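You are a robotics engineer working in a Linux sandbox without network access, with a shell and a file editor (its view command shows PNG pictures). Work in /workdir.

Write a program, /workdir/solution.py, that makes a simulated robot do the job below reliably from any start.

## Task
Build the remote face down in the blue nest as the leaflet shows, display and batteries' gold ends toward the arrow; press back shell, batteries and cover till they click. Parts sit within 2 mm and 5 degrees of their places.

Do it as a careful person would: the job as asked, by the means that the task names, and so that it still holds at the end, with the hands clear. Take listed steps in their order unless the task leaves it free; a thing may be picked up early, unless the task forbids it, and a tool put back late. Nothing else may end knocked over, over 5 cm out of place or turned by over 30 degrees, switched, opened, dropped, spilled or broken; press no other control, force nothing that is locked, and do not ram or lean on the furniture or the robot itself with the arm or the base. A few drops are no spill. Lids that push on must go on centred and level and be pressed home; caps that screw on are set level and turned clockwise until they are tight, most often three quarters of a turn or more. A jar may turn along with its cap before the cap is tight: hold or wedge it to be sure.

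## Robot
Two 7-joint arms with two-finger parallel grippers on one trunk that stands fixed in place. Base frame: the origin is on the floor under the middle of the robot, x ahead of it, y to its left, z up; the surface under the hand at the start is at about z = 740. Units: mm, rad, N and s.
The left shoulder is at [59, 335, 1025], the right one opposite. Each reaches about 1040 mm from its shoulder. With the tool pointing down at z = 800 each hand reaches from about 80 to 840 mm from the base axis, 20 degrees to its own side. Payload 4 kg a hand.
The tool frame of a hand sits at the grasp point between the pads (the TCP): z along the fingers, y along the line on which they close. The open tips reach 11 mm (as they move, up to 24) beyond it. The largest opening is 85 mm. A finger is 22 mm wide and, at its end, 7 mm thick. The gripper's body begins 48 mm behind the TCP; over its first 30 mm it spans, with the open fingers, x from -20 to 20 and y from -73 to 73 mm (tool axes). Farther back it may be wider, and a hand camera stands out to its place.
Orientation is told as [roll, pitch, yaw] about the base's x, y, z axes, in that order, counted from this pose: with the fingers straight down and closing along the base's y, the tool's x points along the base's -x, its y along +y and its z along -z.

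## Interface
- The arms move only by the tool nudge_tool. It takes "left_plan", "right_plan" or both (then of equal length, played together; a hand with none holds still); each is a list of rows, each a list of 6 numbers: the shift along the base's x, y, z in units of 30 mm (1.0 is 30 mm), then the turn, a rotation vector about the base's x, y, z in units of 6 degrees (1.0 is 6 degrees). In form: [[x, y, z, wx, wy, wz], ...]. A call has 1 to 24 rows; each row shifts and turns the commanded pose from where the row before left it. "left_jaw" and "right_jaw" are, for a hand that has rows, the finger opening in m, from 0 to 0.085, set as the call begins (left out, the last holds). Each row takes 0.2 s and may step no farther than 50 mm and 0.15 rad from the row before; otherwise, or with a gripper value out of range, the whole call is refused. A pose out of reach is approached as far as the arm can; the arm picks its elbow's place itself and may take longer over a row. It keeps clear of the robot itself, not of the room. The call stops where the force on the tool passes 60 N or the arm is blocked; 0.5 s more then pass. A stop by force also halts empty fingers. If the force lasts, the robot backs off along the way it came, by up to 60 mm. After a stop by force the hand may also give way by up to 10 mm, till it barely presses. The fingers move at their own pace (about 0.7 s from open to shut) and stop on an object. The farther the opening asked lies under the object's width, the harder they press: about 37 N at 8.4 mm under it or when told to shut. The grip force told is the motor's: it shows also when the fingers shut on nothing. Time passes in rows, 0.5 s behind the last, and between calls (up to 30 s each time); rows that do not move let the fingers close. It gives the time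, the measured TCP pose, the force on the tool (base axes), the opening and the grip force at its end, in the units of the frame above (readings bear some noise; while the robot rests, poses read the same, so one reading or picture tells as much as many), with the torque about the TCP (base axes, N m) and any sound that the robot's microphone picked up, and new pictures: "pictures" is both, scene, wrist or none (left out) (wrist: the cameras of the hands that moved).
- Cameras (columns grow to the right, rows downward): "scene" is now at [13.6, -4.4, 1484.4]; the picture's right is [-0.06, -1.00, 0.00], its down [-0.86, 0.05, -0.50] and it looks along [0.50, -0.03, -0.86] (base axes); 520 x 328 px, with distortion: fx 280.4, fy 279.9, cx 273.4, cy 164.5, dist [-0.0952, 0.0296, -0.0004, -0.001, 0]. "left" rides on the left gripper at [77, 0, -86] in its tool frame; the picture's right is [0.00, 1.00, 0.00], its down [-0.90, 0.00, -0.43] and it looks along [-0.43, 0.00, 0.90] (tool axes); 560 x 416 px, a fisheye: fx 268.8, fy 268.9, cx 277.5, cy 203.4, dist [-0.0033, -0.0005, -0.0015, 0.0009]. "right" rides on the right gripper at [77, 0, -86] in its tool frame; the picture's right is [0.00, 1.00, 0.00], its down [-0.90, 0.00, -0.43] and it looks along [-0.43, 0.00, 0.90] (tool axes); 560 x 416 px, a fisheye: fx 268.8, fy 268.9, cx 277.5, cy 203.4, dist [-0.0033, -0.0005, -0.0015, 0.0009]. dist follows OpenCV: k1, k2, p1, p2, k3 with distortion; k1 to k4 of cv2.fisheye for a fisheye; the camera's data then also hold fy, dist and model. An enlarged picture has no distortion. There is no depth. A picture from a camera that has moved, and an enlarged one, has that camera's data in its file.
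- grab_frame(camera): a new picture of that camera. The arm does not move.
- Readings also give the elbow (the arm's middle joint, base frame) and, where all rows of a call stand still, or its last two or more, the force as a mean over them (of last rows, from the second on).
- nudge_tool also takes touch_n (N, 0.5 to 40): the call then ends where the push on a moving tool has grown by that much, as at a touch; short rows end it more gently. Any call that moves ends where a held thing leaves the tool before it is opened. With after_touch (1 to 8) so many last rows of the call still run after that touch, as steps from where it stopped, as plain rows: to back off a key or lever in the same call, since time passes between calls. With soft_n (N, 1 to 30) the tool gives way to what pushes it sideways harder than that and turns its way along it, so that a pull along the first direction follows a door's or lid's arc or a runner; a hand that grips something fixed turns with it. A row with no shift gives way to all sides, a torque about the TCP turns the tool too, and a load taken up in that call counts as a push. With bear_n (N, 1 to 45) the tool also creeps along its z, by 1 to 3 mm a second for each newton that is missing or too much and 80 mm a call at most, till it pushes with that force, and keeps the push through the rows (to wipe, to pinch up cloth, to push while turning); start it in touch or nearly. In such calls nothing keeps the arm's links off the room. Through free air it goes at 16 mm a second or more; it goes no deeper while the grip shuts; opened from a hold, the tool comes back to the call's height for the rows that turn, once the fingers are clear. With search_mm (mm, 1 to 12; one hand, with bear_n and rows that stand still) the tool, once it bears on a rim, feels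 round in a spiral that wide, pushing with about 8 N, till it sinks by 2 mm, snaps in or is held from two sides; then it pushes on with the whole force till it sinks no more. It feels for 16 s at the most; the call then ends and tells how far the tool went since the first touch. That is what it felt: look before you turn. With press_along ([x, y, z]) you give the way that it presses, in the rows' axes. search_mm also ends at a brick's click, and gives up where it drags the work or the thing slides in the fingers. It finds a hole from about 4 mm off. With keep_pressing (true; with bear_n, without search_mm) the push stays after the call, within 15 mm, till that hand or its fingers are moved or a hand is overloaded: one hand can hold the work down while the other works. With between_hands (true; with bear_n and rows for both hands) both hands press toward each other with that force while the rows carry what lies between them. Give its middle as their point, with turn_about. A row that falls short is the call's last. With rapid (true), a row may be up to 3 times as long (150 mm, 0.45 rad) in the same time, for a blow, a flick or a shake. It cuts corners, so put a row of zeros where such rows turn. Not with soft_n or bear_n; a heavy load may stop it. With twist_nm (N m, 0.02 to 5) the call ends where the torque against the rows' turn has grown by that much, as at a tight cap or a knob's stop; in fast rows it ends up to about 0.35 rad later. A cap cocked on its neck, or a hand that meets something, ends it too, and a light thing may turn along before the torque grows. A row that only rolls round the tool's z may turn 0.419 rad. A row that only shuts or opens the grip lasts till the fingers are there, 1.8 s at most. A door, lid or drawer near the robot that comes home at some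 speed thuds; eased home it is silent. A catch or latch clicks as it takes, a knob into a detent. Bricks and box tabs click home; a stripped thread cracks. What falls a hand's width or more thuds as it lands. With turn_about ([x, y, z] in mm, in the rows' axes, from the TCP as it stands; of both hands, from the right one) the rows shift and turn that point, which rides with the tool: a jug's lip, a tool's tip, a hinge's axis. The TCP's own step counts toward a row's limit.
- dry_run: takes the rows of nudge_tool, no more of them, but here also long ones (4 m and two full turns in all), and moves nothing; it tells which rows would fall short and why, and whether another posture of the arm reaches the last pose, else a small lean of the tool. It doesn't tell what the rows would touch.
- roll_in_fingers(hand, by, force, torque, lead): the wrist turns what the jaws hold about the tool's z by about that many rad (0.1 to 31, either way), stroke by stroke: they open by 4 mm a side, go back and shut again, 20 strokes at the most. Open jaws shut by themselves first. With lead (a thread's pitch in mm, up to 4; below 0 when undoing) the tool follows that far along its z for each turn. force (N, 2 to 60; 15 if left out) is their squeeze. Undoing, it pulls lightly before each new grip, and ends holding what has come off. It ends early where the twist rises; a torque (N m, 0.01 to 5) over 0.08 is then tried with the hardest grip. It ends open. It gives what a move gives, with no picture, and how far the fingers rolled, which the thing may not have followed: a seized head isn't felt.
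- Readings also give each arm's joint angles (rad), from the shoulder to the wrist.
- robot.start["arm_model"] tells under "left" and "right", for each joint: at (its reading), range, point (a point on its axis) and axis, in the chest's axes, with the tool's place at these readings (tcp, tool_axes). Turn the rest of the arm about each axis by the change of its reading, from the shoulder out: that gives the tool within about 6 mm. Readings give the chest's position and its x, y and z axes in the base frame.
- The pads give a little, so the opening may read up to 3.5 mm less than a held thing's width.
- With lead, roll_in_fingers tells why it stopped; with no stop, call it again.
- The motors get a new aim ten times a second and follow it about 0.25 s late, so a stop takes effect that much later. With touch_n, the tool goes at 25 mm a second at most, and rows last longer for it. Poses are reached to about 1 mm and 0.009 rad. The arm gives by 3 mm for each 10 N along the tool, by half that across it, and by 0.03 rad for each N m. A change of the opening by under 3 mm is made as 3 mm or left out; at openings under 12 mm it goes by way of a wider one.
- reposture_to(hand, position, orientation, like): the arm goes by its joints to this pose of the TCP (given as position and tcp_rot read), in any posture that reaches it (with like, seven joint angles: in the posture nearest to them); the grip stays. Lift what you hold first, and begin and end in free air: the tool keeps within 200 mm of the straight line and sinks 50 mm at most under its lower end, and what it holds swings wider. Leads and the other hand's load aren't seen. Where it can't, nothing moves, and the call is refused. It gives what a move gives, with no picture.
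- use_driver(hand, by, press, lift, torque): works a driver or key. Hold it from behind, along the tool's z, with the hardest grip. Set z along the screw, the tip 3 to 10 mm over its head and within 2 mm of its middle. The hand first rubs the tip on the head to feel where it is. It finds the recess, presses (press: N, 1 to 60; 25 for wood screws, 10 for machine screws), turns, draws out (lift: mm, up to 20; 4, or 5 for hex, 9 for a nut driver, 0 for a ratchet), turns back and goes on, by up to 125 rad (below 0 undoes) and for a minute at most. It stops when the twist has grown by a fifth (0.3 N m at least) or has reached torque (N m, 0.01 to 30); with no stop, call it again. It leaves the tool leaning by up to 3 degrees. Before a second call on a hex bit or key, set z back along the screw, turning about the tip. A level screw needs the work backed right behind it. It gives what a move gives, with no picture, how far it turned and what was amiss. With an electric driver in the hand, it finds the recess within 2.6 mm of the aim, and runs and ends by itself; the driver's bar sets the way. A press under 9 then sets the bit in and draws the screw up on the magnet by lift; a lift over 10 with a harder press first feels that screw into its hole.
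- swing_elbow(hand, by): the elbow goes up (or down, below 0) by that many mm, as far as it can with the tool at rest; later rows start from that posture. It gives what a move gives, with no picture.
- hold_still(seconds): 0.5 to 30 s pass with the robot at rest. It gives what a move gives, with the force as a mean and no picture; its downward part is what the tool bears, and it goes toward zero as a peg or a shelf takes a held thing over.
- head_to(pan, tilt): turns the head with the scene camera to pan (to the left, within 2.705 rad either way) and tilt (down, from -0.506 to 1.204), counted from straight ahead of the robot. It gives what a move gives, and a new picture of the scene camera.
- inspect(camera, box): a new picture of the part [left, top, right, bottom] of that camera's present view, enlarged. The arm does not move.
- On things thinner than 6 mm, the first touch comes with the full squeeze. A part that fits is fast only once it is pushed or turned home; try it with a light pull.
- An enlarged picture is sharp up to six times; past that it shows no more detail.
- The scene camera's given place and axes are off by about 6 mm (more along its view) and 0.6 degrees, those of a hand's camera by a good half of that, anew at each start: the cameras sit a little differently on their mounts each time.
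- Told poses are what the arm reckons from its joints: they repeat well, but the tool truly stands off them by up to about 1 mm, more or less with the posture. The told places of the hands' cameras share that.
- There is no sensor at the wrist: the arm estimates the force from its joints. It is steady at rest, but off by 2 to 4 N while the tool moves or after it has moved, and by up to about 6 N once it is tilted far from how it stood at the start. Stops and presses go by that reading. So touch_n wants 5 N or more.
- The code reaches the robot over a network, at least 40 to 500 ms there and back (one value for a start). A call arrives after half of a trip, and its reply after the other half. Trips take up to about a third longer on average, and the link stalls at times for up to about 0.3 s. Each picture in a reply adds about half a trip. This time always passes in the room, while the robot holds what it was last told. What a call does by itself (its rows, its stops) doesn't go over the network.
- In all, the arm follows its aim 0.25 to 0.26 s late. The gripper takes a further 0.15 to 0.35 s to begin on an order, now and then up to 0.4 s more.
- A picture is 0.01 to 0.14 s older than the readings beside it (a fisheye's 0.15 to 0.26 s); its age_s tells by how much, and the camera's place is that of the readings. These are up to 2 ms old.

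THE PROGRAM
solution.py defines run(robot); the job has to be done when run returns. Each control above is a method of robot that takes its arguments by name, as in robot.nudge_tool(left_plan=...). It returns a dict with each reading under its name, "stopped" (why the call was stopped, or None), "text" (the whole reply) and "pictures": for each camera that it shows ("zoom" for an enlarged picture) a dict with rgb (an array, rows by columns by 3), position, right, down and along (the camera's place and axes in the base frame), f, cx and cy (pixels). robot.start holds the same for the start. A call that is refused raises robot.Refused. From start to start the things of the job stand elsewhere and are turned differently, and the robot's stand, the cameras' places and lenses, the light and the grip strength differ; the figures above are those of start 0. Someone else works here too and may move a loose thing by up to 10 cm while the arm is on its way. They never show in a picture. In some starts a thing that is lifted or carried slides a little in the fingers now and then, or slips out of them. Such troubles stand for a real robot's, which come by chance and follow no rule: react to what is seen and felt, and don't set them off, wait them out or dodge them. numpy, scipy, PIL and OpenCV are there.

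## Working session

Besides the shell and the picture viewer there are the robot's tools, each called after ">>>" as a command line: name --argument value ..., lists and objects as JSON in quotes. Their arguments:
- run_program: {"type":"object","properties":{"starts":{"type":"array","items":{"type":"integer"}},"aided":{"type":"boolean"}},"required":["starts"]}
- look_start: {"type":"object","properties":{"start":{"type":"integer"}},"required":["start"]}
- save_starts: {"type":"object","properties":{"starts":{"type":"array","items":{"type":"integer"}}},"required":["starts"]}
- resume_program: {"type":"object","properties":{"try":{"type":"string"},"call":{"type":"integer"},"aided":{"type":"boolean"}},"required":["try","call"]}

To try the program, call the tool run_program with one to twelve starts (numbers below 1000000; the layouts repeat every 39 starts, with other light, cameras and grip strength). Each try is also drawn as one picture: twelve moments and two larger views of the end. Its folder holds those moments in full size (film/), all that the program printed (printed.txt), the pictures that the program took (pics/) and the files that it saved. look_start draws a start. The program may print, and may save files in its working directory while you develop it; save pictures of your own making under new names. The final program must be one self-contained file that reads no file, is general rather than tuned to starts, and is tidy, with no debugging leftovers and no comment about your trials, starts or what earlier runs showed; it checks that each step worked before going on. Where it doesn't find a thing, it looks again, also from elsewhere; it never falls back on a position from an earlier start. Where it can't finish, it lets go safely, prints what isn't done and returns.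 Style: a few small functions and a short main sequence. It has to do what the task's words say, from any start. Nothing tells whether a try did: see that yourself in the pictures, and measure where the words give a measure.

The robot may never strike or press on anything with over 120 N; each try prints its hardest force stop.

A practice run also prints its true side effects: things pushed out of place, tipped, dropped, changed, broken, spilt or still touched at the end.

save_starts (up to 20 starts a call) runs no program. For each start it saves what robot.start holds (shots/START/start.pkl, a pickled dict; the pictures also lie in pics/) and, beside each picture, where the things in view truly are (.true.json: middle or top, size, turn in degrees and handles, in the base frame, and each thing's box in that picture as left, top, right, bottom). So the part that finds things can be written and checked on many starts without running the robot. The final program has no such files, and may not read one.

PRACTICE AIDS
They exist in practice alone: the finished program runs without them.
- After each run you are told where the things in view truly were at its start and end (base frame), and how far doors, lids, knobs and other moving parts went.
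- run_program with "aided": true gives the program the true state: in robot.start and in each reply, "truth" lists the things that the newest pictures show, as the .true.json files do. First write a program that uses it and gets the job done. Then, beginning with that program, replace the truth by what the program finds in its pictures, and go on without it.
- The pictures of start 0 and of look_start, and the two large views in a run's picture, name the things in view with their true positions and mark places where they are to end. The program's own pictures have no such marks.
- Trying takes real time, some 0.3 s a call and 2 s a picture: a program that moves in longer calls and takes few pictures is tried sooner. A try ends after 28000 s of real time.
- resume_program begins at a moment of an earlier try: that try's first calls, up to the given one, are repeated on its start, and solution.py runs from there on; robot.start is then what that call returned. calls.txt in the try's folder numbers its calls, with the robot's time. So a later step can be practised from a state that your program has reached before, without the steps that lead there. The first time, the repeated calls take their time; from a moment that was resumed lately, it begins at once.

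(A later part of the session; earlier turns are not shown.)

```bash
cd /workdir && cp -r src dev/src_059 && wc -l src/*.py && cat src/5_task.py
```

```text
  250 src/1_shapes.py
  270 src/2_vision.py
  140 src/3_arm.py
  325 src/4_bench.py
  509 src/5_task.py
   97 src/9_debug.py
 1591 total


# ---------------------------------------------------------------- handling parts


@dataclass(eq=False)
class Grasp:
    """hand: the hand's pose in the part's frame."""
    arm: Arm
    hand: np.ndarray
    width: float
    cost: float = 0.0


def grip_pose(shape, grip, lean, roll=0.0):
    """The hand's pose in the part's frame, with both fingertips down at the best level."""
    x, y, yaw, width = grip
    hand = pose(x, y, 0, yaw) @ pose(roll=roll) @ pose(pitch=lean) @ pose(-np.clip(lean / 2, -8, 8), 0, tip(width) - 3)
    ends = carried(hand, fingertips(width, width))[:, 2].reshape(2, 4, -1)[:, 0]
    return raised(hand, shape.hold[0] - ends.min(1).max())


def grasps(bench, part, leans=(0, 12, -12, 22, -22, 32, -32)):
    """The ways to take the part where it lies, the best first."""
    found = []
    for grip in part.shape.grips:
        slope = six(part.pose @ pose(yaw=grip[2]))[5]
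        for lean, roll in product(leans, (0, -slope / 2, -slope) if abs(slope) > 3 else (0,)):
            hand = part.pose @ grip_pose(part.shape, grip, lean, roll)
            rise = max(0, bench.clash(carried(hand, fingertips(grip[3], grip[3] + 6)), part))
            hand = inv(part.pose) @ raised(hand, rise)
            cost = (8 * (rise / np.ptp(part.shape.hold)) ** 2 + norm(grip[:2]) / 40 + 2 * (lean / 30) ** 2 + 3 * (roll / 8) ** 2
                    + sum(6 * np.exp(-norm(six(inv(hand) @ tried)) / 20) for tried in part.failed))
            found += [Grasp(arm, hand, grip[3], cost + bench.strain(arm, part.pose @ hand)) for arm in bench.arms]
    return sorted((grasp for grasp in found if grasp.cost < np.inf), key=lambda grasp: grasp.cost)


def setting_cost(bench, part, grasp, goal, drop=0.0):
    """How awkward it is to set the part down at the goal with that grasp."""
    hand = goal @ grasp.hand
    falls = [max(0, bench.clash(finger, part)) for finger in np.split(carried(hand, fingertips(grasp.width, grasp.width + 5)), 2)]
    return bench.strain(grasp.arm, hand) + max(falls) / 2 + 6 * max(0, max(falls) - drop) + 10 * max(0, np.ptp(falls) - 0.8)


def pick(bench, part, grasp):
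    """Grips the part, after a last look from right above it."""
    arm = grasp.arm
    part.failed.append(grasp.hand)
    bench.travel(arm, raised(part.pose @ grasp.hand, 40), grasp.width + 22)
    view = arm.look(part.pose[:3, 3], 2 * max(part.shape.size) + 40)
    seen, agreement = best_fit([view], part.shape, part.pose, (1, 1, 0.1, 1, 0.1, 0.1))
    if agreement < 0.35:
        raise Setback(f'the {part.name} has moved')
    hand = seen @ grasp.hand
    arm.move(raised(hand, 28), opening=grasp.width + 6, rest=3)
    arm.move(raised(hand, 14), raised(hand, -0.7 * min(3, len(part.failed))), step=4, touch_n=7)
    arm.move(opening=grasp.width - (4 if grasp.width > 15 else 8), rest=5)
    if abs(arm.opening - grasp.width + 0.3) > 2:
        let_go(arm, grasp.width + 6)
        raise Setback(f'the grip on the {part.name} missed')
    bench.held = part, grasp
    part.failed.pop()
    held = inv(arm.pose) @ seen
    grasp.hand = inv(pose(y=-carried(held, [*grasp.hand[:2, 3], 0])[1]) @ held)


def carry(bench, goal, height):
    """Lifts the held part gently and brings it over the goal."""
    _, grasp = bench.held
    grasp.arm.move(raised(grasp.arm.aim, 12), step=4)
    bench.travel(grasp.arm, raised(goal @ grasp.hand, height))


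def let_go(arm, opening):
    arm.move(opening=opening, rest=4)
    arm.move(raised(arm.aim, 15), step=5)


def release(bench, goal):
    part, grasp = bench.held
    part.pose, bench.held = goal, None
    let_go(grasp.arm, grasp.width + 5)


def lower(bench, goal):
    """Lowers the held part onto the goal and lets go. If the fingers land first, they are eased off before they open."""
    _, grasp = bench.held
    arm, hand = grasp.arm, goal @ grasp.hand
    arm.move(raised(hand, -3), step=2, touch_n=6)
    if arm.pose[2, 3] > hand[2, 3] + 2:
        arm.move(raised(hand, arm.pose[2, 3] - hand[2, 3] + 1))
    release(bench, goal)


def slot_in(bench, goal):
    """Lowers the held window into its slot; where it meets the rim, lifts it and tries a little to the side.
    The hand is eased off before it opens, as a push on the very end of the shell would tip it."""
    part, grasp = bench.held
    for x, y in [(0, 0)] + sorted(product((0, 0.6, -0.6, 1.2, -1.2), (0, 0.7, -0.7)), key=norm):
        hand = pose(x, y) @ goal @ grasp.hand
        for _ in range(2):
            grasp.arm.move(raised(hand, 4.5), step=4, rest=2)
        grasp.arm.move(raised(hand, -2), step=2, touch_n=6)
        height = grasp.arm.pose[2, 3] - hand[2, 3]
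        if height < 1.3:
            grasp.arm.move(raised(hand, height), step=2, touch_n=6)
            return release(bench, goal)
    raise Setback(f'the {part.name} did not go into its slot')


def measure_grip(bench):
    """Sees how the held part sits in the fingers. Gives the view, with the part blanked."""
    part, grasp = bench.held
    shape, guess = part.shape, grasp.arm.pose @ inv(grasp.hand)
    along, aside, _ = abs(carried(inv(grasp.hand), shape.edges[:, :3])).T
    squash = 1 - abs(grasp.hand[:2, 1]) * max(0, 1 - grasp.arm.opening / grasp.width) * (shape is KEYPAD)
    view = grasp.arm.look(guess[:3, 3], 200)
    free = ((along > 16) | (aside < grasp.width / 2 - 0.7)) & view.shows(carried(guess, shape.edges[:, [0, 1, 3]]))
    shape = replace(shape, edges=shape.edges[free] * [*squash, 1, 1, 1, 1, 1])
    sway = shape.sway / 8
    seen, agreement = fit([view], shape, guess, (2, 1.2, 0.7, 0.5), (1.5, 0.7, 0.3, 1.5, sway, sway / 2))
    slid, better = fit([view], shape, guess, (8, 5, 3, 2, 1.2, 0.7, 0.5), (6, 2, min(4, max(shape.size) / 15), 8, 6 * sway, 2 * sway))
    if better > agreement + 0.15:
        seen, agreement = slid, better
    if agreement < 0.3:
        raise Setback(f'the {part.name} is not in the fingers as it should be')
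    grasp.hand = inv(seen) @ view.hand
    view.blank(shape, seen)
    return view


def insert(bench, seat):
    """Brings the held part over its seat, lines it up by sight and sets it in."""
    part, grasp = bench.held
    goal = raised(seat, part.proud)
    carry(bench, goal, 26)
    for height in (11, 8):
        goal = raised(inv(drift(bench, [measure_grip(bench)])) @ seat, part.proud)
        if setting_cost(bench, part, grasp, goal, part.drop + 2) > 25:
            raise Setback(f'the {part.name} cannot be set in as it is held')
        grasp.arm.move(raised(goal @ grasp.hand, height), step=8, rest=2)
    (slot_in if part.shape in WINDOWS else lower)(bench, goal)


def free_spots(bench, part, room, yaws=(0, 90, -90, 180)):
    """Level poses on the bare table before the trays, with that much room at the part's sides."""
    length, width, _ = np.add(part.shape.size, (22, room, 0))
    outline = np.array(spots(np.linspace(-length, length, 15), np.linspace(-width, width, 13), 0.5))
    poses = [pose(bench.nest[0, 3] + x, y, TABLE, yaw) for x in range(-305, -120, 35) for y in range(-315, 316, 35) for yaw in yaws]
    return [raised(T, -part.shape.underside[0, 2]) for T in poses if bench.clash(carried(T, outline), part) < 0]


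def best_way(bench, part, options, goals, drop=0.0, worth=lambda goal: 0):
    """The cost, grasp and goal that go best together."""
    ways = [(grasp.cost + setting_cost(bench, part, grasp, goal, drop) + worth(goal), grasp, goal) for grasp in options for goal in goals]
    return min(ways, key=lambda way: way[0], default=(np.inf, None, None))


def remoteness(goal):
    return norm(goal[:2, 3] - [450, 0]) / 150 + abs(six(goal)[3]) / 90


def set_aside(bench, part, goals=None, worth=remoteness):
    """Moves the part, or the one in the fingers, to one of the goals or any free spot that both arms reach."""
    options = [bench.held[1]] if bench.held else grasps(bench, part)[:8]
    for room in (22, 15, 8):
        cost, grasp, goal = best_way(bench, part, options, sorted(goals or free_spots(bench, part, room), key=worth)[:60], 6, worth)
        if cost < np.inf:
            break
        goals = None
    else:
        raise Setback(f'there is no way to move the {part.name} aside')
    if not bench.held:
        pick(bench, part, grasp)
    carry(bench, goal, 22)
    lower(bench, goal)


def can_slide_out(bench, part):
    """Whether the part lies flat on the table among the fixtures, with a free way toward the robot."""
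    x, _, z = carried(inv(bench.nest), part.pose[:3, 3])
    way = np.vstack([carried(pose(-shift) @ part.pose, 0.8 * part.shape.underside) for shift in (15, 30, 45)])
    return x > -150 and z < -8 and part.shape is not WINDOW and bench.clash(way, part) < 2.5


def fetch(bench, part):
    """Takes the part to its seat; or, if no grasp suits both places, to a spot from where one will."""
    options = grasps(bench, part)
    if norm(bench.offset(part, part.pose)[:3]) < 5 and not any(grasp.cost < 8 + 8 * part.coaxed for grasp in options):
        part.coaxed += 1
        return slide(bench, part, part.pose @ inv(pose(*bench.offset(part, part.pose))))
    if not any(grasp.cost < 5 for grasp in options) and can_slide_out(bench, part):
        return slide(bench, part, pose(-45) @ part.pose)
    seats = bench.seats(part)
    cost, grasp, goal = best_way(bench, part, options, [raised(seat, part.proud) for seat in seats], part.drop)
    if not options or cost > options[0].cost + 12:
        return set_aside(bench, part)
    pick(bench, part, grasp)
    insert(bench, raised(goal, -part.proud))


def reach_to_press(bench, point):
    """Brings the shut fingertips of the handier arm over a point. Gives that arm and its pose at the point."""
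    ways = [(arm, pose(*point) @ grip_pose(RIM, (0, 0, yaw, 0), lean)) for arm in bench.arms
            for yaw in six(bench.shell)[3] + np.array([0, 180]) for lean in (0, 12, -12, 22, -22, 32, -32)]
    arm, hand = min(ways, key=lambda way: bench.strain(*way) + way[0].distance(way[1]) / 800)
    bench.travel(arm, raised(hand, 25), 0)
    arm.move(raised(hand, 5), step=10, rest=2)
    return arm, hand


def press(bench, part):
    arm, hand = reach_to_press(bench, carried(part.pose, [0, 0, part.shape.size[2]]))
    clicks = arm.clicks
    arm.move(raised(hand, -38), step=2, touch_n=36)
    arm.move(raised(hand, 15), step=6)
    part.clicked |= arm.clicks > clicks
    part.pose = raised(part.pose, -part.proud) if part.clicked else part.pose


def slide(bench, part, goal, x=0):
    """Slides a part to the goal under the fingertips, which bear on it at that x."""
    patch = carried(part.pose, spots((x - 10, x, x + 10), (-6, 0, 6), 0))
    arm, hand = reach_to_press(bench, patch.mean(0) + [0, 0, bench.clash(patch)])
    arm.move(raised(hand, -8), step=2, touch_n=7)
    pressing = raised(arm.aim, -2.5)
    arm.move(pressing, level(goal) @ inv(level(part.pose)) @ pressing, step=0.7, rest=2, touch_n=20)
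    arm.move(raised(arm.aim, 20), step=4)
    part.pose = goal


def stand_up(bench, part):
    """Takes the fallen window with the hand lying low on its side, swings it upright and sets it down."""
    def roomy(arm, hand):
        lane = [(32, y, z) for y in range(-70, 71, 20) for z in range(40, 161, 20)]
        return bench.strain(arm, hand) < 9 and bench.clash(carried(hand, lane), part) < 0

    def suits(T):
        return any(roomy(arm, T @ grip_pose(part.shape, grip, 68)) for arm in bench.arms for grip in part.shape.grips)
    options = [grasp for grasp in grasps(bench, part, [68]) if roomy(grasp.arm, part.pose @ grasp.hand)]
    goals = [part.pose @ pose(z=5.7, pitch=pitch) @ pose(z=-2) for pitch in (83, -83)]
    cost, grasp, goal = best_way(bench, part, options, goals, 1)
    if cost > 25:
        return set_aside(bench, part, [T for T in free_spots(bench, part, 22, (90, -90)) if suits(T)])
    upright = part.pose
    pick(bench, part, grasp)
    carry(bench, goal, 22)
    lower(bench, goal)
    part.shape, part.pose = WINDOW, upright


# ---------------------------------------------------------------- freeing a wedged display
# A thin part (the host) can be caught between the display's glass and its frame. It yields only slowly, to a steady push.


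def backings(bench, host, caught):
    """Poses in which the nest and a tray back the host while the display is pushed out of its side: across the mouth
    of the gap between them or, if the display is too near its end for that, aslant with the other end in the gap."""
    length, width, _ = host.shape.size
    end, side = -np.sign(caught[0, 3]), np.sign(caught[1, 3])
    span = end * carried(caught, DISPLAY.underside)[:, 0]
    if span.min() > 13 - length:
        return [bench.nest @ pose(-94.6, y, -11, -90 * side) @ pose(-caught[0, 3], -side * (width + 13)) for y in (GAP, -GAP)]
    found = []
    for y, depth in product((GAP, -GAP), min(78, length - span.max() - 11) - np.array([0, 4, 8, 12])):
        slant = np.degrees(np.arcsin(min(1, 51.5 / np.hypot(depth, 2 * width))) - np.arctan2(2 * width, depth))
        corner = bench.nest @ pose(-94.6, y + 25.75 * end * side, -11, 90 - end * (90 + side * slant))
        found.append(corner @ pose(end * (depth - length), -side * width))
    return found


def brace(bench, host, display, caught):
    """Takes the host to a backing, or first clears a part away from there."""
    side = np.sign(caught[1, 3])

    def lane(goal):
        return carried(goal, [*host.shape.underside, *spots(caught[0, 3] + np.arange(-24, 25, 6), side * np.arange(-60, 151, 5), 0)])

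    def covers(shape, T, goal):
        return sunk(lane(goal), T, shape.boxes, 10) > -999

    def blockers(goal):
        return [other for other in bench.others(host, display) if not other.done and covers(other.shape, other.pose, goal)]
    goals = backings(bench, host, caught)
    goal = min(goals, key=lambda goal: len(blockers(goal)) + norm(goal[:2, 3] - [450, 0]) / 1000)
    for other in blockers(goal)[:1]:
        locate(bench, other)
        if other in blockers(goal):
            set_aside(bench, other, [T for T in free_spots(bench, other, 22) if not covers(other.shape, T, goal)])
        return
    goals = [other for other in goals if norm(other[:2, 3] - goal[:2, 3]) < 30]
    set_aside(bench, host, goals, lambda other: norm(other[:2, 3] - goal[:2, 3]) / 4)


def footholds(bench, host, caught):
    """Hand poses and openings at which the fingertips stand on the host right behind the display: shut at the middle of
    an edge that lies square, else astride the hindmost corner. The hand leans the way that it is to push."""
    frame = pose(*caught[:2, 3], host.shape.boxes[0, 4], 90 * np.sign(caught[1, 3]))
    x, y, _ = carried(inv(frame) @ caught, np.array(rect(-22, 22, -19, 19, 0, 0, ANY, 0, 0.25))[:, :3]).T
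    square = abs((six(caught)[3] + 45) % 90 - 45) < 10
    for depth in (0,) if square else (4, 6, 8, 10, 12, 14, 1.5):
        chord = np.zeros(1) if square else y[x < x.min() + depth]
        middle, opening = (chord.min() + chord.max()) / 2, 0 if square else min(np.ptp(chord) + 2, 32)
        met = x[abs(abs(y - middle) - opening / 2 - 3.5) < 4.4].min()
        hand = frame @ pose(met - 4.2, middle, 3, 0, 22) @ pose(-8, 0, tip(opening) - 3)
        if all(abs(sunk(carried(hand, fingertips(opening, opening)), np.eye(4), host.shape.boxes, rim)) < 0.5 for rim in (0.5, -0.5)):
            yield from ((host.pose @ hand @ pose(yaw=yaw), opening) for yaw in (0, 180))


def lean_on(bench, arm, way):
    """Pushes steadily for some minutes, till what resists gives way or moves no more. The arm yields like a spring,
    so the lead of its aim sets the force."""
    start, gone, loaded, free = arm.aim, 0.0, [], False
    while not free and len(loaded) < 20 and (len(loaded) < 5 or gone > loaded[-5] + 0.5):
        lead = gone + 28
        if arm.move(pose(*way * lead) @ start, step=1.5, touch_n=40)['stopped']:
            break
        force = arm.read(bench.robot.hold_still(seconds=20 if loaded else 1))[arm.name + '_wrist_force']
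        start, gone = raised(start, np.clip((force[2] - 10) / 2, -1, 3)), (arm.pose - start)[:3, 3] @ way
        free = gone > (lead - 6 if loaded else 40)
        if loaded or gone < lead - 12:
            loaded.append(gone)
    relaxed = pose(*way * ((arm.pose - start)[:3, 3] @ way - 3)) @ start
    for _ in range(2):
        arm.move(relaxed, step=2, rest=2, touch_n=40)


def push_out(bench, host, caught):
    """Pushes the display sideways off the host."""
    ways = [(arm, *hold) for hold in list(footholds(bench, host, caught))[:2] for arm in bench.arms if bench.strain(arm, hold[0]) < np.inf]
    if not ways:
        return set_aside(bench, host, free_spots(bench, host, 45))
    arm, hand, opening = min(ways, key=lambda way: bench.strain(*way[:2]))
    bench.travel(arm, raised(hand, 25), opening)
    arm.move(raised(hand, 7), step=8, rest=2)
    arm.move(raised(hand, -4), step=2, touch_n=6)
    arm.move(raised(arm.aim, -6), step=2, touch_n=40)
    lean_on(bench, arm, level(host.pose)[:3, 1] * np.sign(caught[1, 3]))
    arm.move(raised(arm.aim, 25), step=4, touch_n=40)


def work_loose(bench, host, display, caught):
    """Looks whether the display has stayed with the host. If so, takes the next step to get it out."""
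    locate(bench, host)
    if not examine(bench, display, host.pose @ caught):
        locate(bench, display)
    caught = inv(host.pose) @ display.pose
    bench.wedge = (host, display, caught) if tangled(host, display) and caught[2, 3] > -3.5 else None
    if not bench.wedge:
        return
    if any((abs(six(inv(goal) @ host.pose)) < [10, 20, 1.5, 10, 3, 3]).all() for goal in backings(bench, host, caught)):
        push_out(bench, host, caught)
    else:
        brace(bench, host, display, caught)


def untangle(bench, host, display):
    """Lifts the host away from the display."""
    bench.wedge = host, display, inv(host.pose) @ display.pose
    set_aside(bench, host, free_spots(bench, host, 45))


# ---------------------------------------------------------------- the job


def lies_on(a, b):
    """Whether a part lies on another."""
    points = carried(inv(b.pose) @ a.pose, a.shape.underside)
    within = (abs(points[:, :2]) < np.subtract(b.shape.size[:2], 1)).all(1)
    return within.any() and points[within, 2].mean() > b.shape.underside[0, 2] + 1


def tangled(host, display):
    """Whether a thin part may be caught in the display."""
    points = carried(inv(host.pose) @ display.pose, display.shape.underside)
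    within = (abs(points[:, :2]) < np.subtract(host.shape.size[:2], 1)).all(1)
    return display.shape is DISPLAY and host.shape in (FRONT, BOARD) and within.any()


def on_nest(bench, part):
    return (abs(carried(inv(bench.nest) @ part.pose, part.shape.underside)[:, :2]) < [84, 38]).all(1).any()


def rides(part, shell):
    return shell.shape is FRONT and norm(six(inv(shell.pose @ part.seat) @ part.pose)[:4]) < 3


def in_the_way(bench, part):
    """A loose part that lies on the nest or on this part or is tangled with it, if there is one."""
    return next((other for other in bench.others(part) if not other.done and not rides(other, part)
                 and (on_nest(bench, other) or lies_on(other, part) or tangled(other, part) or tangled(part, other))), None)


def clear_away(bench, part, blocker):
    locate(bench, blocker)
    if in_the_way(bench, part) is not blocker:
        return
    if tangled(part, blocker):
        untangle(bench, part, blocker)
    elif tangled(blocker, part):
        untangle(bench, blocker, part)
    else:
        set_aside(bench, blocker)


def resting(bench, part):
    """Whether the part lies on its seat, ready to be pressed."""
    x, y, z, yaw, pitch, roll = bench.offset(part, part.pose)
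    return np.hypot(x, y) < 2.2 and z < part.proud + 2.5 and abs(yaw) < 4 + 2 * part.shape.rolls and np.hypot(pitch, roll) < 12


def seated(bench, part):
    x, y, z, yaw, pitch, roll = bench.offset(part, part.pose)
    if part.proud:
        return part.clicked and resting(bench, part) and z < part.proud / 2 + 1.5
    return np.hypot(x, y) < 1.8 and -2.5 < z < 1.3 and abs(yaw) < 3.5 and np.hypot(pitch, roll) < 4.2


def ready_for(bench, part):
    """Looks whether what the part is to cover is still in its seat."""
    covered = [other for other in bench.parts if other.shape in part.covers]
    for other in covered:
        other.done = examine(bench, other, other.pose) and seated(bench, other)
    return all(other.done for other in covered)


def settle(bench, part):
    """Presses a part on the nest home or sets it in anew. If that will not do, takes it off, to see what is under it."""
    part.settled += 1
    if (part.covers or part.proud) and not part.clicked and part.settled % 4 == 0:
        set_aside(bench, part)
    elif part.proud and resting(bench, part):
        press(bench, part)
    else:
        fetch(bench, part)


def advance(bench, part):
    """Looks at the part and takes the next action that brings it nearer to its seat."""
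    locate(bench, part)
    blocker = in_the_way(bench, part)
    if blocker:
        clear_away(bench, part, blocker)
    elif part.shape is FALLEN_WINDOW:
        stand_up(bench, part)
    elif seated(bench, part):
        part.done = True
        if part.shape in (FRONT, BACK):
            bench.set_shell(part.pose)
    elif on_nest(bench, part):
        settle(bench, part)
    elif ready_for(bench, part):
        fetch(bench, part)


def recover(bench):
    """After a setback, puts down what is still held and frees the hands."""
    if bench.held:
        part, grasp = bench.held
        part.failed.append(grasp.hand)
        grasp.arm.move(rest=3)
        if grasp.arm.opening > grasp.width - 2.5:
            return set_aside(bench, part)
        x, y, _, yaw, _, _ = six(grasp.arm.pose @ inv(grasp.hand))
        part.pose, bench.held = pose(x, y, TABLE + 6, yaw), None


def attempt(bench, action, *things):
    """Runs an action. Tells whether it went through."""
    try:
        action(bench, *things)
    except (Setback, bench.robot.Refused) as setback:
        print('Setback:', setback)
        return False
    return True


def build(bench):
    if not any(attempt(bench, take_stock, shift) for shift in (0, 45, -45)):
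        raise Hopeless('not everything was found')
    tries = Counter()
    while part := next((part for part in bench.parts if not part.done), None):
        step = (work_loose, *bench.wedge) if bench.wedge else (advance, part)
        tries[step[:2]] += 1
        if tries[step[:2]] > (30 if bench.wedge else 14):
            raise Hopeless('the display would not come loose' if bench.wedge else f'the {part.name} would not go in')
        if attempt(bench, recover):
            attempt(bench, *step)


def withdraw(bench):
    """Lets go of what is still held and takes the hands away."""
    if not attempt(bench, recover) and bench.held:
        _, grasp = bench.held
        below = grasp.arm.aim @ inv(grasp.hand)
        attempt(bench, lower, raised(below, TABLE - below[2, 3]))
    for arm in bench.arms if bench.nest is not None else ():
        attempt(bench, Bench.park, arm)


def run(robot):
    bench = Bench(robot)
    try:
        build(bench)
    except Hopeless as reason:
        print('Giving up:', reason)
    withdraw(bench)
    missing = [part.name for part in bench.parts if not part.done]
    print('Not in place: ' + ', '.join(missing) if missing else 'The remote is built.')
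```

```bash
cd /workdir && cat src/1_shapes.py src/3_arm.py
```

```text
"""Builds the remote control in the blue nest, in the order of the leaflet.

Lengths are in mm, angles in degrees, poses are 4 x 4 matrices in the base frame. A part's frame has x toward the
end that goes to the arrow, z up and its origin in the middle of its underside. A hand's frame sits at the TCP, with
z up along the gripper, y along the closing line and the camera toward -x.
"""
from collections import Counter
from contextlib import suppress
from dataclasses import dataclass, field, replace
from functools import cached_property
from itertools import product

import cv2
import numpy as np
from numpy.linalg import inv, norm
from scipy.spatial.transform import Rotation

TABLE = 740.0
GAP = 72.7              # from the middle of the nest to the middle of the gap between it and a tray
LEAFLET_SLOPE = 0.51    # it leans back by that much for each mm of its height

# ---------------------------------------------------------------- poses


def pose(x=0.0, y=0.0, z=0.0, yaw=0.0, pitch=0.0, roll=0.0):
    T = np.eye(4)
    T[:3, :3] = Rotation.from_euler('xyz', [roll, pitch, yaw], degrees=True).as_matrix()
    T[:3, 3] = x, y, z
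    return T


def six(T):
    """The arguments of pose() that give T."""
    return np.r_[T[:3, 3], Rotation.from_matrix(T[:3, :3]).as_euler('xyz', degrees=True)[::-1]]


def carried(T, points):
    return np.asarray(points, float) @ T[:3, :3].T + T[:3, 3]


def raised(T, by):
    return pose(z=by) @ T


def level(T):
    return pose(*T[:2, 3], 0, six(T)[3])


def tilt(T):
    return np.degrees(np.arccos(np.clip(T[2, 2], -1, 1)))


def tip(opening):
    """How far the fingertips reach below the TCP."""
    return 57.5 * np.cos(np.arcsin((opening - 11) / 115)) - 33.0


# ---------------------------------------------------------------- the parts, as seen from above
# An edge sample is x, y, lower z, upper z, the outward normal's x and y, and how the inside differs from the outside.
ANY, LIGHT, DARK, RED, GREEN, GOLD = range(6)
CONTRASTS = np.array([(0, 0, 0), (1, 1, 1), (-1, -1, -1), (3, -3, 0), (-3, 3, 0), (1.5, 1.5, -3)]) / 3


def line(a, b, low, high, shade, step=3.0):
    a, b = np.array(a, float), np.array(b, float)
    count = max(1, round(norm(b - a) / step))
    dx, dy = (b - a) / norm(b - a)
    return [(*(a + (b - a) * (i + 0.5) / count), low, high, dy, -dx, shade) for i in range(count)]


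def rect(x0, x1, y0, y1, low, high, shade, corner=0.7, step=3.0):
    (x0, x1), (y0, y1) = sorted((x0, x1)), sorted((y0, y1))
    cx, cy = min(corner, (x1 - x0) / 4), min(corner, (y1 - y0) / 4)
    sides = (((x0 + cx, y0), (x1 - cx, y0)), ((x1, y0 + cy), (x1, y1 - cy)),
             ((x1 - cx, y1), (x0 + cx, y1)), ((x0, y1 - cy), (x0, y0 + cy)))
    return [s for a, b in sides if norm(np.subtract(a, b)) > 1.5 for s in line(a, b, low, high, shade, step)]


def disc(x, y, radius, low, high, shade, count=8):
    turns = np.arange(count) * 2 * np.pi / count
    return [(x + radius * c, y + radius * s, low, high, c, s, shade) for c, s in zip(np.cos(turns), np.sin(turns))]


def hole(samples):
    return [(x, y, low, high, -nx, -ny, shade) for x, y, low, high, nx, ny, shade in samples]


def spots(xs, ys, z):
    return [(x, y, z) for x, y in product(xs, ys)]


def nest_edges():
    found = rect(-94.6, 94.6, -44.7, 44.7, -12, -2.7, ANY, 3, 4)
    for a, b, c in (((87.3, -8.5), (94, 0), (87.3, 8.5)), ((11.8, -43.2), (41, -37), (11.8, -30.8))):
        found += line(a, b, -2, -2, GOLD, 2) + line(b, c, -2, -2, GOLD, 2) + line(c, a, -2, -2, GOLD, 2)
    return found


def front_edges():
    found = rect(-76.55, 76.55, -25.3, 25.3, 0, 4.6, LIGHT, 6, 4)
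    keys = [(26.83, 64.15, -15.2, 15.2), (5.03, 18.11, -6.54, 6.54)]
    for side in (1, -1):
        keys += [(5.03, 18.11, 10.87 * side, 19.46 * side), (-8.3, -1.5, 1.2 * side, 16.75 * side)]
    keys += [(x - 3.2, x + 3.2, y - 5.47, y + 5.47) for x in (-18.39, -29.19, -39.99) for y in (-12.76, 0, 12.76)]
    return found + [s for key in keys for s in hole(rect(*key, 2, 2, LIGHT, 1, 4))]


def keypad_edges():
    rows = [(24.7, (-15.18, 0, 15.18)), (8.2, (-9, 9))] + [(x, (-12.78, 0, 12.78)) for x in (-5.3, -16.1, -26.9)]
    dots = [s for x, ys in rows for y in ys for s in disc(x, y, 1.93, 6, 6, DARK)]
    return dots + rect(-33.3, 33.7, -21.25, 21.25, 4, 6, ANY, 4)


def component_edges(step):
    found = rect(23.54, 35.66, -6.06, 6.06, 1.2, 2.7, ANY, 1, step) + disc(4.56, 0, 4, 1.2, 12.1, ANY, 16 // step)
    return found + [s for side in (1, -1) for s in rect(-56.7, -49.6, 9 * side, 15 * side, 1.3, 1.3, ANY, 0.7, step)]


def display_edges(frame, foil):
    return (rect(-22, 22, -19, 19, 2, 4.5, frame, 2) + rect(-13.95, 19.15, -16, 16, 4.5, 4.5, foil, 1, 2)
            + rect(-21, -15.95, -15, 15, 4.5, 4.5, RED, 0.7, 2))


def board_edges():
    holes = [s for side in (1, -1) for s in hole(disc(-62.4, 12.9 * side, 1.95, 0, 1.2, ANY))]
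    return rect(-69.5, 65.45, -21.45, 21.45, 0, 1.2, ANY, 1) + component_edges(2) + holes


def back_edges():
    found = [(x, y, 0, 16.2 if x > -10 else 10.4, *rest) for x, y, _, _, *rest in
             rect(-76.5, 76.5, -25.3, 25.3, 0, 0, LIGHT, 6, 4)]
    for side in (1, -1):
        found += hole(rect(-68.66, -23.28, 6.28 * side, 17.66 * side, 10.6, 10.6, LIGHT, 3, 4))
    found += rect(-63.45, -62.15, -4.16, 4.16, 10.6, 10.6, DARK, 0.5, 2)
    found += rect(-29.99, -28.69, -4.16, 4.16, 10.6, 10.6, DARK, 0.5, 2)
    found += rect(-33.5, -25.18, -0.65, 0.65, 10.6, 10.6, DARK, 0.5, 2)
    return found + rect(12.1, 48, -16, 16, 16.8, 16.8, ANY, 1, 4)


def window_edges(half, height, bevel):
    """Its edges are rounded, so its outline runs a little inside its corners."""
    found = []
    for side in (1, -1):
        found += line(((half - 0.27) * side, -8 * side), ((half - 0.27) * side, 8 * side), 0.27, height - 0.27, RED, 1.5)
        found += line(((half - 1) * side, 9 * side), ((1 - half) * side, 9 * side), bevel, height - bevel, RED, half / 8)
    return found


def battery_edges():
    found = []
    for a, b, shade in ((-21, -8, GREEN), (6, 9.5, GREEN), (11.5, 18.5, GOLD)):
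        found += line((a, -5.2), (b, -5.2), 0, 0, shade, 1.2) + line((b, 5.2), (a, 5.2), 0, 0, shade, 1.2)
    for turn in np.radians(np.linspace(-50, 50, 9)):
        y, z = 5.2 * np.sin(turn), 5.2 * np.cos(turn)
        found += [(11.15, y, z, z, -1, 0, GOLD), (20.7, y, z, z, 1, 0, GOLD), (-21.2, y, z, z, -1, 0, GREEN)]
    return found


def both_sides(*boxes):
    return [box for x0, x1, y0, y1, top in boxes for box in ((x0, x1, y0, y1, top), (x0, x1, -y1, -y0, top))]


def across(width, xs, y=0.0, yaws=(0, 180)):
    return [(x, y, yaw, width) for x, yaw in product(xs, yaws)]


@dataclass(eq=False)
class Shape:
    """size: half length, half width, height. colours: points on it by the colour that they have.
    grips: x, y, yaw and width. hold: from the best to the highest level of the fingertips in a grip.
    boxes: its bulk, each from x to x, from y to y and up to a top.
    sway and bob: how far from level, and from the height at which it is thought to be, it is likely to lie.
    hollow: how far other things may reach into it from below. least: the score from which a sighting counts.
    twin: it looks and fits the same after half a turn. rolls: it is a cylinder about x, with its origin on the axis."""
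    size: tuple
    edges: list
    colours: dict = field(default_factory=dict)
    grips: list = ()
    hold: tuple = (0, 0)
    boxes: list = ()
    sway: float = 10.0
    bob: float = 5.0
    hollow: float = 0.0
    least: float = 0.42
    twin: bool = False
    rolls: bool = False

    def __post_init__(self):
        length, width, height = self.size
        self.edges = np.array(self.edges, float)
        self.boxes = np.array(self.boxes if len(self.boxes) else [(-length, length, -width, width, height)], float)
        self.underside = np.array(spots(*(np.linspace(-half, half, 3 + int(half / 2)) for half in (length, width)),
                                        -height if self.rolls else 0))


NEST = Shape(
    (94.6, 44.7, 4), nest_edges(),
    {'blue': spots(range(-80, 81, 20), (-30, 0, 30), -2), 'gold': [(90, 0, -2), (17, -37, -2), (24, -37, -2)]},
    boxes=both_sides((-94.6, 94.6, 0, 44.7, -2), (-73, 73, 21.6, 25.2, 0), (78, 85.6, 10.7, 19.2, 4),
                     (-85.6, -78, 10.7, 19.2, 4), (49, 66.8, 26.8, 34.4, 4), (-66.8, -49, 26.8, 34.4, 4)))
FRONT = Shape(
    (76.55, 25.3, 4.6), front_edges(), {'white': spots((-70, -62, -54, 22, 70), (-17, 0, 17), 2) + spots((35, 55), (-20, 20), 2)},
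    across(50.6, (0, -12, 12, -24, 24, -36, 36, -55, 55)), (0.3, 1.1),
    both_sides((-76.5, 76.5, 0, 25.3, 2), (-76.5, 76.5, 23.6, 25.3, 4.6), (-76.5, -74.8, 0, 25.3, 4.6), (69, 76.5, 0, 25.3, 4.6),
               (44, 54, 21.7, 23.6, 8.4), (-61, -51, 21.7, 23.6, 8.4), (-66, -60.5, 10, 16, 8.4)))
RIM = Shape(FRONT.size, rect(-76.55, 76.55, -25.3, 25.3, 0, 4.6, LIGHT, 6, 2))
DISPLAY = Shape(
    (22, 19, 4.5), display_edges(ANY, ANY), {'orange': spots([-18.5], range(-12, 13, 4), 4.5)},
    across(38, (-14, -10, 0, 10)) + across(44, [0], 0, (90, -90)), (0.3, 1.3))
KEYPAD = Shape(
    (33.5, 21.25, 6), keypad_edges(), {'grey': spots((-21.5, -10.7, 1.5, 16), (-16, -6, 6, 16), 6)},
    across(42.5, (0, -10, 10, -20, 20)) + [grip for y in (0, -10, 10) for grip in across(67, [0], y, (90, -90))], (0.7, 2.3))
WINDOW = Shape(
    (2, 9, 11), window_edges(2, 11, 0), {'red': spots([0], range(-6, 7, 3), 11)},
    across(18, [0]), (5.5, 7.5), sway=1.5, twin=True)
FALLEN_WINDOW = Shape(
    (5.5, 9, 4), window_edges(5.5, 4, 0.8), {'red': spots((-3, 3), (-6, 0, 6), 3)},
    [(2.5, 0, 0, 18), (-2.5, 0, 180, 18)], (0.2, 0.8), sway=1.5, twin=True)
WINDOWS = WINDOW, FALLEN_WINDOW
BOARD = Shape(
    (69.5, 21.45, 1.2), board_edges(), {'green': spots((-42, -28, -14, 16, 44, 58), (-16, 8, 16), 1.2)},
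    across(8, [4.56], 0, range(0, 360, 20)), (4.5, 7.5),
    [(-69.5, 69, -21.45, 21.45, 1.2), (0.5, 8.6, -4, 4, 12.1), (23.5, 35.7, -6, 6, 2.7)])
BACK = Shape(
    (76.5, 25.3, 16.8), back_edges(), {'white': spots((-3, 6, 55, 68), (-16, 0, 16), 16.8) + spots((-72, -55, -40, -18), [0], 10.6)},
    across(50.6, (6, -6, 18, -18, 30, -30)), (3, 6.5), [(-76.5, 76.5, -25.3, 25.3, 10.6), (-12.8, 76.5, -25.3, 25.3, 16.8)], hollow=4)
BATTERY = Shape(
    (22.25, 5.25, 5.25), battery_edges(), {'gold': spots((15, 19), [0], 2), 'green': spots((-16, -4, 8), [0], 2)},
    across(10.5, (0, -12, 12, -18.5, 18.5)), (-3, -1.2), sway=2, rolls=True)
COVER = Shape(
    (31.3, 25.05, 6.2), rect(-31.3, 31.3, -25.05, 25.05, 0, 5.6, LIGHT, 6, 2),
    {'white': spots((-25, -8, 8, 25), (-19, 0, 19), 6.2), 'other': spots((-38, 38), (-15, 0, 15), 3) + spots((-20, 0, 20), (-32, 32), 3)},
    across(50.1, (0, -10, 10, -18, 18)) + [grip for y in (0, -12, 12) for grip in across(62.6, [0], y, (90, -90))], (0.5, 2.3),
    hollow=4, least=0.7, twin=True)

# In their seats these parts look different, as their outlines run close to their neighbours'.
IN_PLACE = {
    DISPLAY: replace(DISPLAY, edges=display_edges(DARK, LIGHT), bob=2, sway=3),
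    WINDOW: replace(WINDOW, edges=rect(-1.9, 1.9, -8.9, 8.9, 11, 11, ANY, 1, 0.8), bob=0.3),
    BOARD: replace(BOARD, edges=component_edges(1)),
    COVER: replace(COVER, edges=rect(-31.3, 31.3, -25.05, 25.05, 5.6, 5.6, LIGHT, 6, 2), colours={}, bob=1, sway=1, least=0.42)}

# What is fixed round the nest, in its frame: table, trays, screw tabs, battery cradles, rests, bin and walls.
FIXTURES = np.array(
    [*NEST.boxes, (-900, 900, -900, 900, -12)]
    + both_sides((-94.6, 94.6, 100.7, 331, -8), (-11, 11, 45, 67, -7), (-11, 11, 79, 101, -7), (-11, 11, 329, 353, -7))
    + [(-54, -42, y + side - 1.2, y + side + 1.2, 4.7) for y in (-215.7, -290.7) for side in (-6.9, 6.9)]
    + [(-65.5, 65.5, 111, 159, 0), (-80, -20, 197, 233, 0), (33, 67, 202, 228, 0), (-55, 55, 281, 307, 0),
       (24.5, 75.5, -240, -190, 0), (44, 56, -298.5, -285.5, 0), (155, 400, 380, 560, 125)]
    + both_sides((-900, 900, 612, 900, 900)))


# ---------------------------------------------------------------- the arms

CRUISE = TABLE + 84     # of the TCP: what hangs from the fingers then clears all parts
MOUNT = pose(-77, 0, 86, 90, 0, 154.5)
BULK = np.array(spots((-20, 20), (-73, 0, 73), 48) + spots((-100, -55), (-28, 28), 68) + spots((-100, -55), (-28, 28), 105)
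                + [point for z in (90, 150, 310) for point in spots((-42, 42), (-42, 42), z)], float)


class Setback(Exception):
    """A step did not work; it may after another look."""


class Hopeless(Exception):
    """The job cannot be finished."""


def fingertips(width, opening):
    """Points on the ends of the fingers as they shut from an opening to a width; first one finger's, then the other's."""
    profile = [(-11, 14), (-11, 3), (-10, 0.8), (-8, 0), (-4, 0), (0, 0), (4, 0), (8, 0), (10, 0.8), (11, 3), (11, 14)]
    ys = np.linspace(width / 2 + 0.5, opening / 2 + 7, 4)
    return np.array([(x, side * y, z - tip(width)) for side in (1, -1) for y in ys for x, z in profile])


def sunk(points, T, boxes, margin=1.0):
    """How far the points would have to rise to clear the boxes of a thing at T; below 0 if they are clear."""
    x, y, z = carried(inv(T), points).T[:, :, None]
    x0, x1, y0, y1, top = boxes.T
    return np.where((x > x0 - margin) & (x < x1 + margin) & (y > y0 - margin) & (y < y1 + margin), top - z, -999).max()


def cruising(T):
    return raised(T, max(0.0, CRUISE - T[2, 3]))


class Arm:
    """One arm with its camera. aim is the pose that it was last told to take; awry, that it needs a new posture."""

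    def __init__(self, robot, name):
        self.robot, self.name, self.side = robot, name, 1 if name == 'left' else -1
        self.shoulder = np.array([60.0, 330.0 * self.side, 1025.0])
        self.lens, self.camera_error = robot.start['pictures'][name], np.eye(4)
        self.clicks, self.awry = 0, False
        self.read(robot.start)
        self.aim = self.pose

    def read(self, reply):
        self.pose = pose(*reply[self.name + '_position'], *np.degrees(reply[self.name + '_tcp_rot'])[::-1])
        self.opening = reply[self.name + '_grip_width']
        self.clicks += 'snap' in reply['text'] or 'click' in reply['text']
        self.awry |= reply[self.name + '_joint angles'][5] < 0
        return reply

    def wrist(self, T):
        return carried(T, [0, 0, 309.5]) - self.shoulder

    def twist(self, T):
        """The wrist's bearing from the shoulder, and the hand's turn from there within the last joint's range."""
        x, y, _ = self.wrist(T)
        bearing = np.degrees(np.arctan2(y, x))
        return bearing, (self.side * (six(T)[3] - bearing) + 18) % 360 - 18

    def reaches(self, T):
        return all(300 < norm(self.wrist(way)) < 724 for way in (T, cruising(T))) and 10 < self.twist(T)[1] < 315

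    def elbow(self, T):
        """Where the elbow will be: it swings outward when the hand leans that way or is little twisted."""
        reach = norm(self.wrist(T))
        axis = self.wrist(T) / reach
        out = np.cross([0, 0, self.side], axis) / norm(axis[:2])
        up = np.cross(axis, out) * self.side
        swing = 0.35 * np.arctan2(T[:3, 2] @ out, T[:3, 2] @ up) + np.radians(21 - 0.18 * self.twist(T)[1])
        along = (421 ** 2 - 314 ** 2 + reach ** 2) / (2 * reach)
        return self.shoulder + along * axis + np.sqrt(421 ** 2 - along ** 2) * (np.cos(swing) * up + np.sin(swing) * out)

    def bend(self, T):
        """By how much the hand points lower than the forearm. The wrist cannot be led through 0."""
        forearm = self.shoulder + self.wrist(T) - self.elbow(T)
        left = np.cross([0, 0, 1], self.wrist(T)) / norm(self.wrist(T)[:2])
        return np.degrees(np.arctan2(np.cross(T[:3, 2], forearm) @ left, -T[:3, 2] @ forearm))

    def unwound(self, T):
        bearing, turn = self.twist(T)
        return np.r_[T[:3, 3], bearing + self.side * turn, six(T)[4:]]

    def distance(self, T):
        return norm(self.unwound(T) - self.unwound(self.aim))

    def unfold(self):
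        """Takes a ready posture with the elbow up, from whatever posture the arm is in."""
        self.awry = False
        for x, y, z, yaw in ((400, 270, 1020, 0.17), (430, 150, 1100, 1.6), (450, 300, 1150, 3.0), (330, 330, 1100, 0.5)):
            with suppress(self.robot.Refused):
                self.read(self.robot.reposture_to(hand=self.name, position=[x, y * self.side, z], orientation=[0, 0, yaw * self.side],
                                                  like=[-0.2, 0.25, -0.6, 1.8, 0.15, 1.2, 2.7 - yaw]))
                break
        self.aim = self.pose

    def rows(self, goals, step):
        rows = []
        for here, there in zip([self.aim, *goals], goals):
            start = self.unwound(here)
            way = self.unwound(there) - start
            count = int(np.ceil(max(norm(way[:3]) / step, abs(way[3:]).sum() / 7.5, 0.1)))
            poses = [pose(*start + np.round(way * i / count, 1)) for i in range(count + 1)]
            rows += [[*(b[:3, 3] - a[:3, 3]) / 30, *Rotation.from_matrix(b[:3, :3] @ a[:3, :3].T).as_rotvec(degrees=True) / 6]
                     for a, b in zip(poses, poses[1:])]
        return rows

    def move(self, *goals, opening=None, step=40.0, rest=0, **settings):
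        """Goes through the goals in straight lines. Gives the last reply."""
        rows = self.rows(goals, step) + [[0.0] * 6] * rest
        if opening is not None:
            settings[self.name + '_jaw'] = float(np.clip(opening, 0, 85)) / 1000
        for first in range(0, len(rows), 24):
            reply = self.read(self.robot.nudge_tool(**{self.name + '_plan': rows[first:first + 24]}, **settings))
            if reply['stopped']:
                break
        aim = goals[-1] if goals else self.aim
        off = six(inv(aim) @ self.pose)
        feeling = 'touch_n' in settings
        if reply['stopped'] or not feeling and (norm(off[:3]) > 4 or norm(off[3:]) > 2):
            self.aim = self.pose
        else:
            self.aim = aim if feeling else aim @ pose(*off / 2)
        if not feeling and (reply['stopped'] or norm(off[:3]) > 15 or norm(off[3:]) > 10):
            self.awry |= not reply['stopped']
            raise Setback(f'the {self.name} arm did not get through: {reply["stopped"]}')
        return reply

    def look(self, target, size):
        """An enlarged picture of a patch round the target."""
        x, y, z = carried(inv(self.pose @ MOUNT), target)
        aside = max(np.hypot(x, y), 1e-6)
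        middle = np.array([self.lens['cx'], self.lens['cy']]) + self.lens['f'] * np.arctan2(aside, z) * np.array([x, y]) / aside
        half = np.clip(self.lens['f'] * np.arctan(size / 2 / np.hypot(aside, z)), 47, 165)
        middle = np.clip(middle, half, np.array(self.lens['rgb'].shape[1::-1]) - half)
        reply = self.robot.inspect(camera=self.name, box=[int(v) for v in (*middle - half, *middle + half)])
        return View(reply['pictures']['zoom'], self)
```

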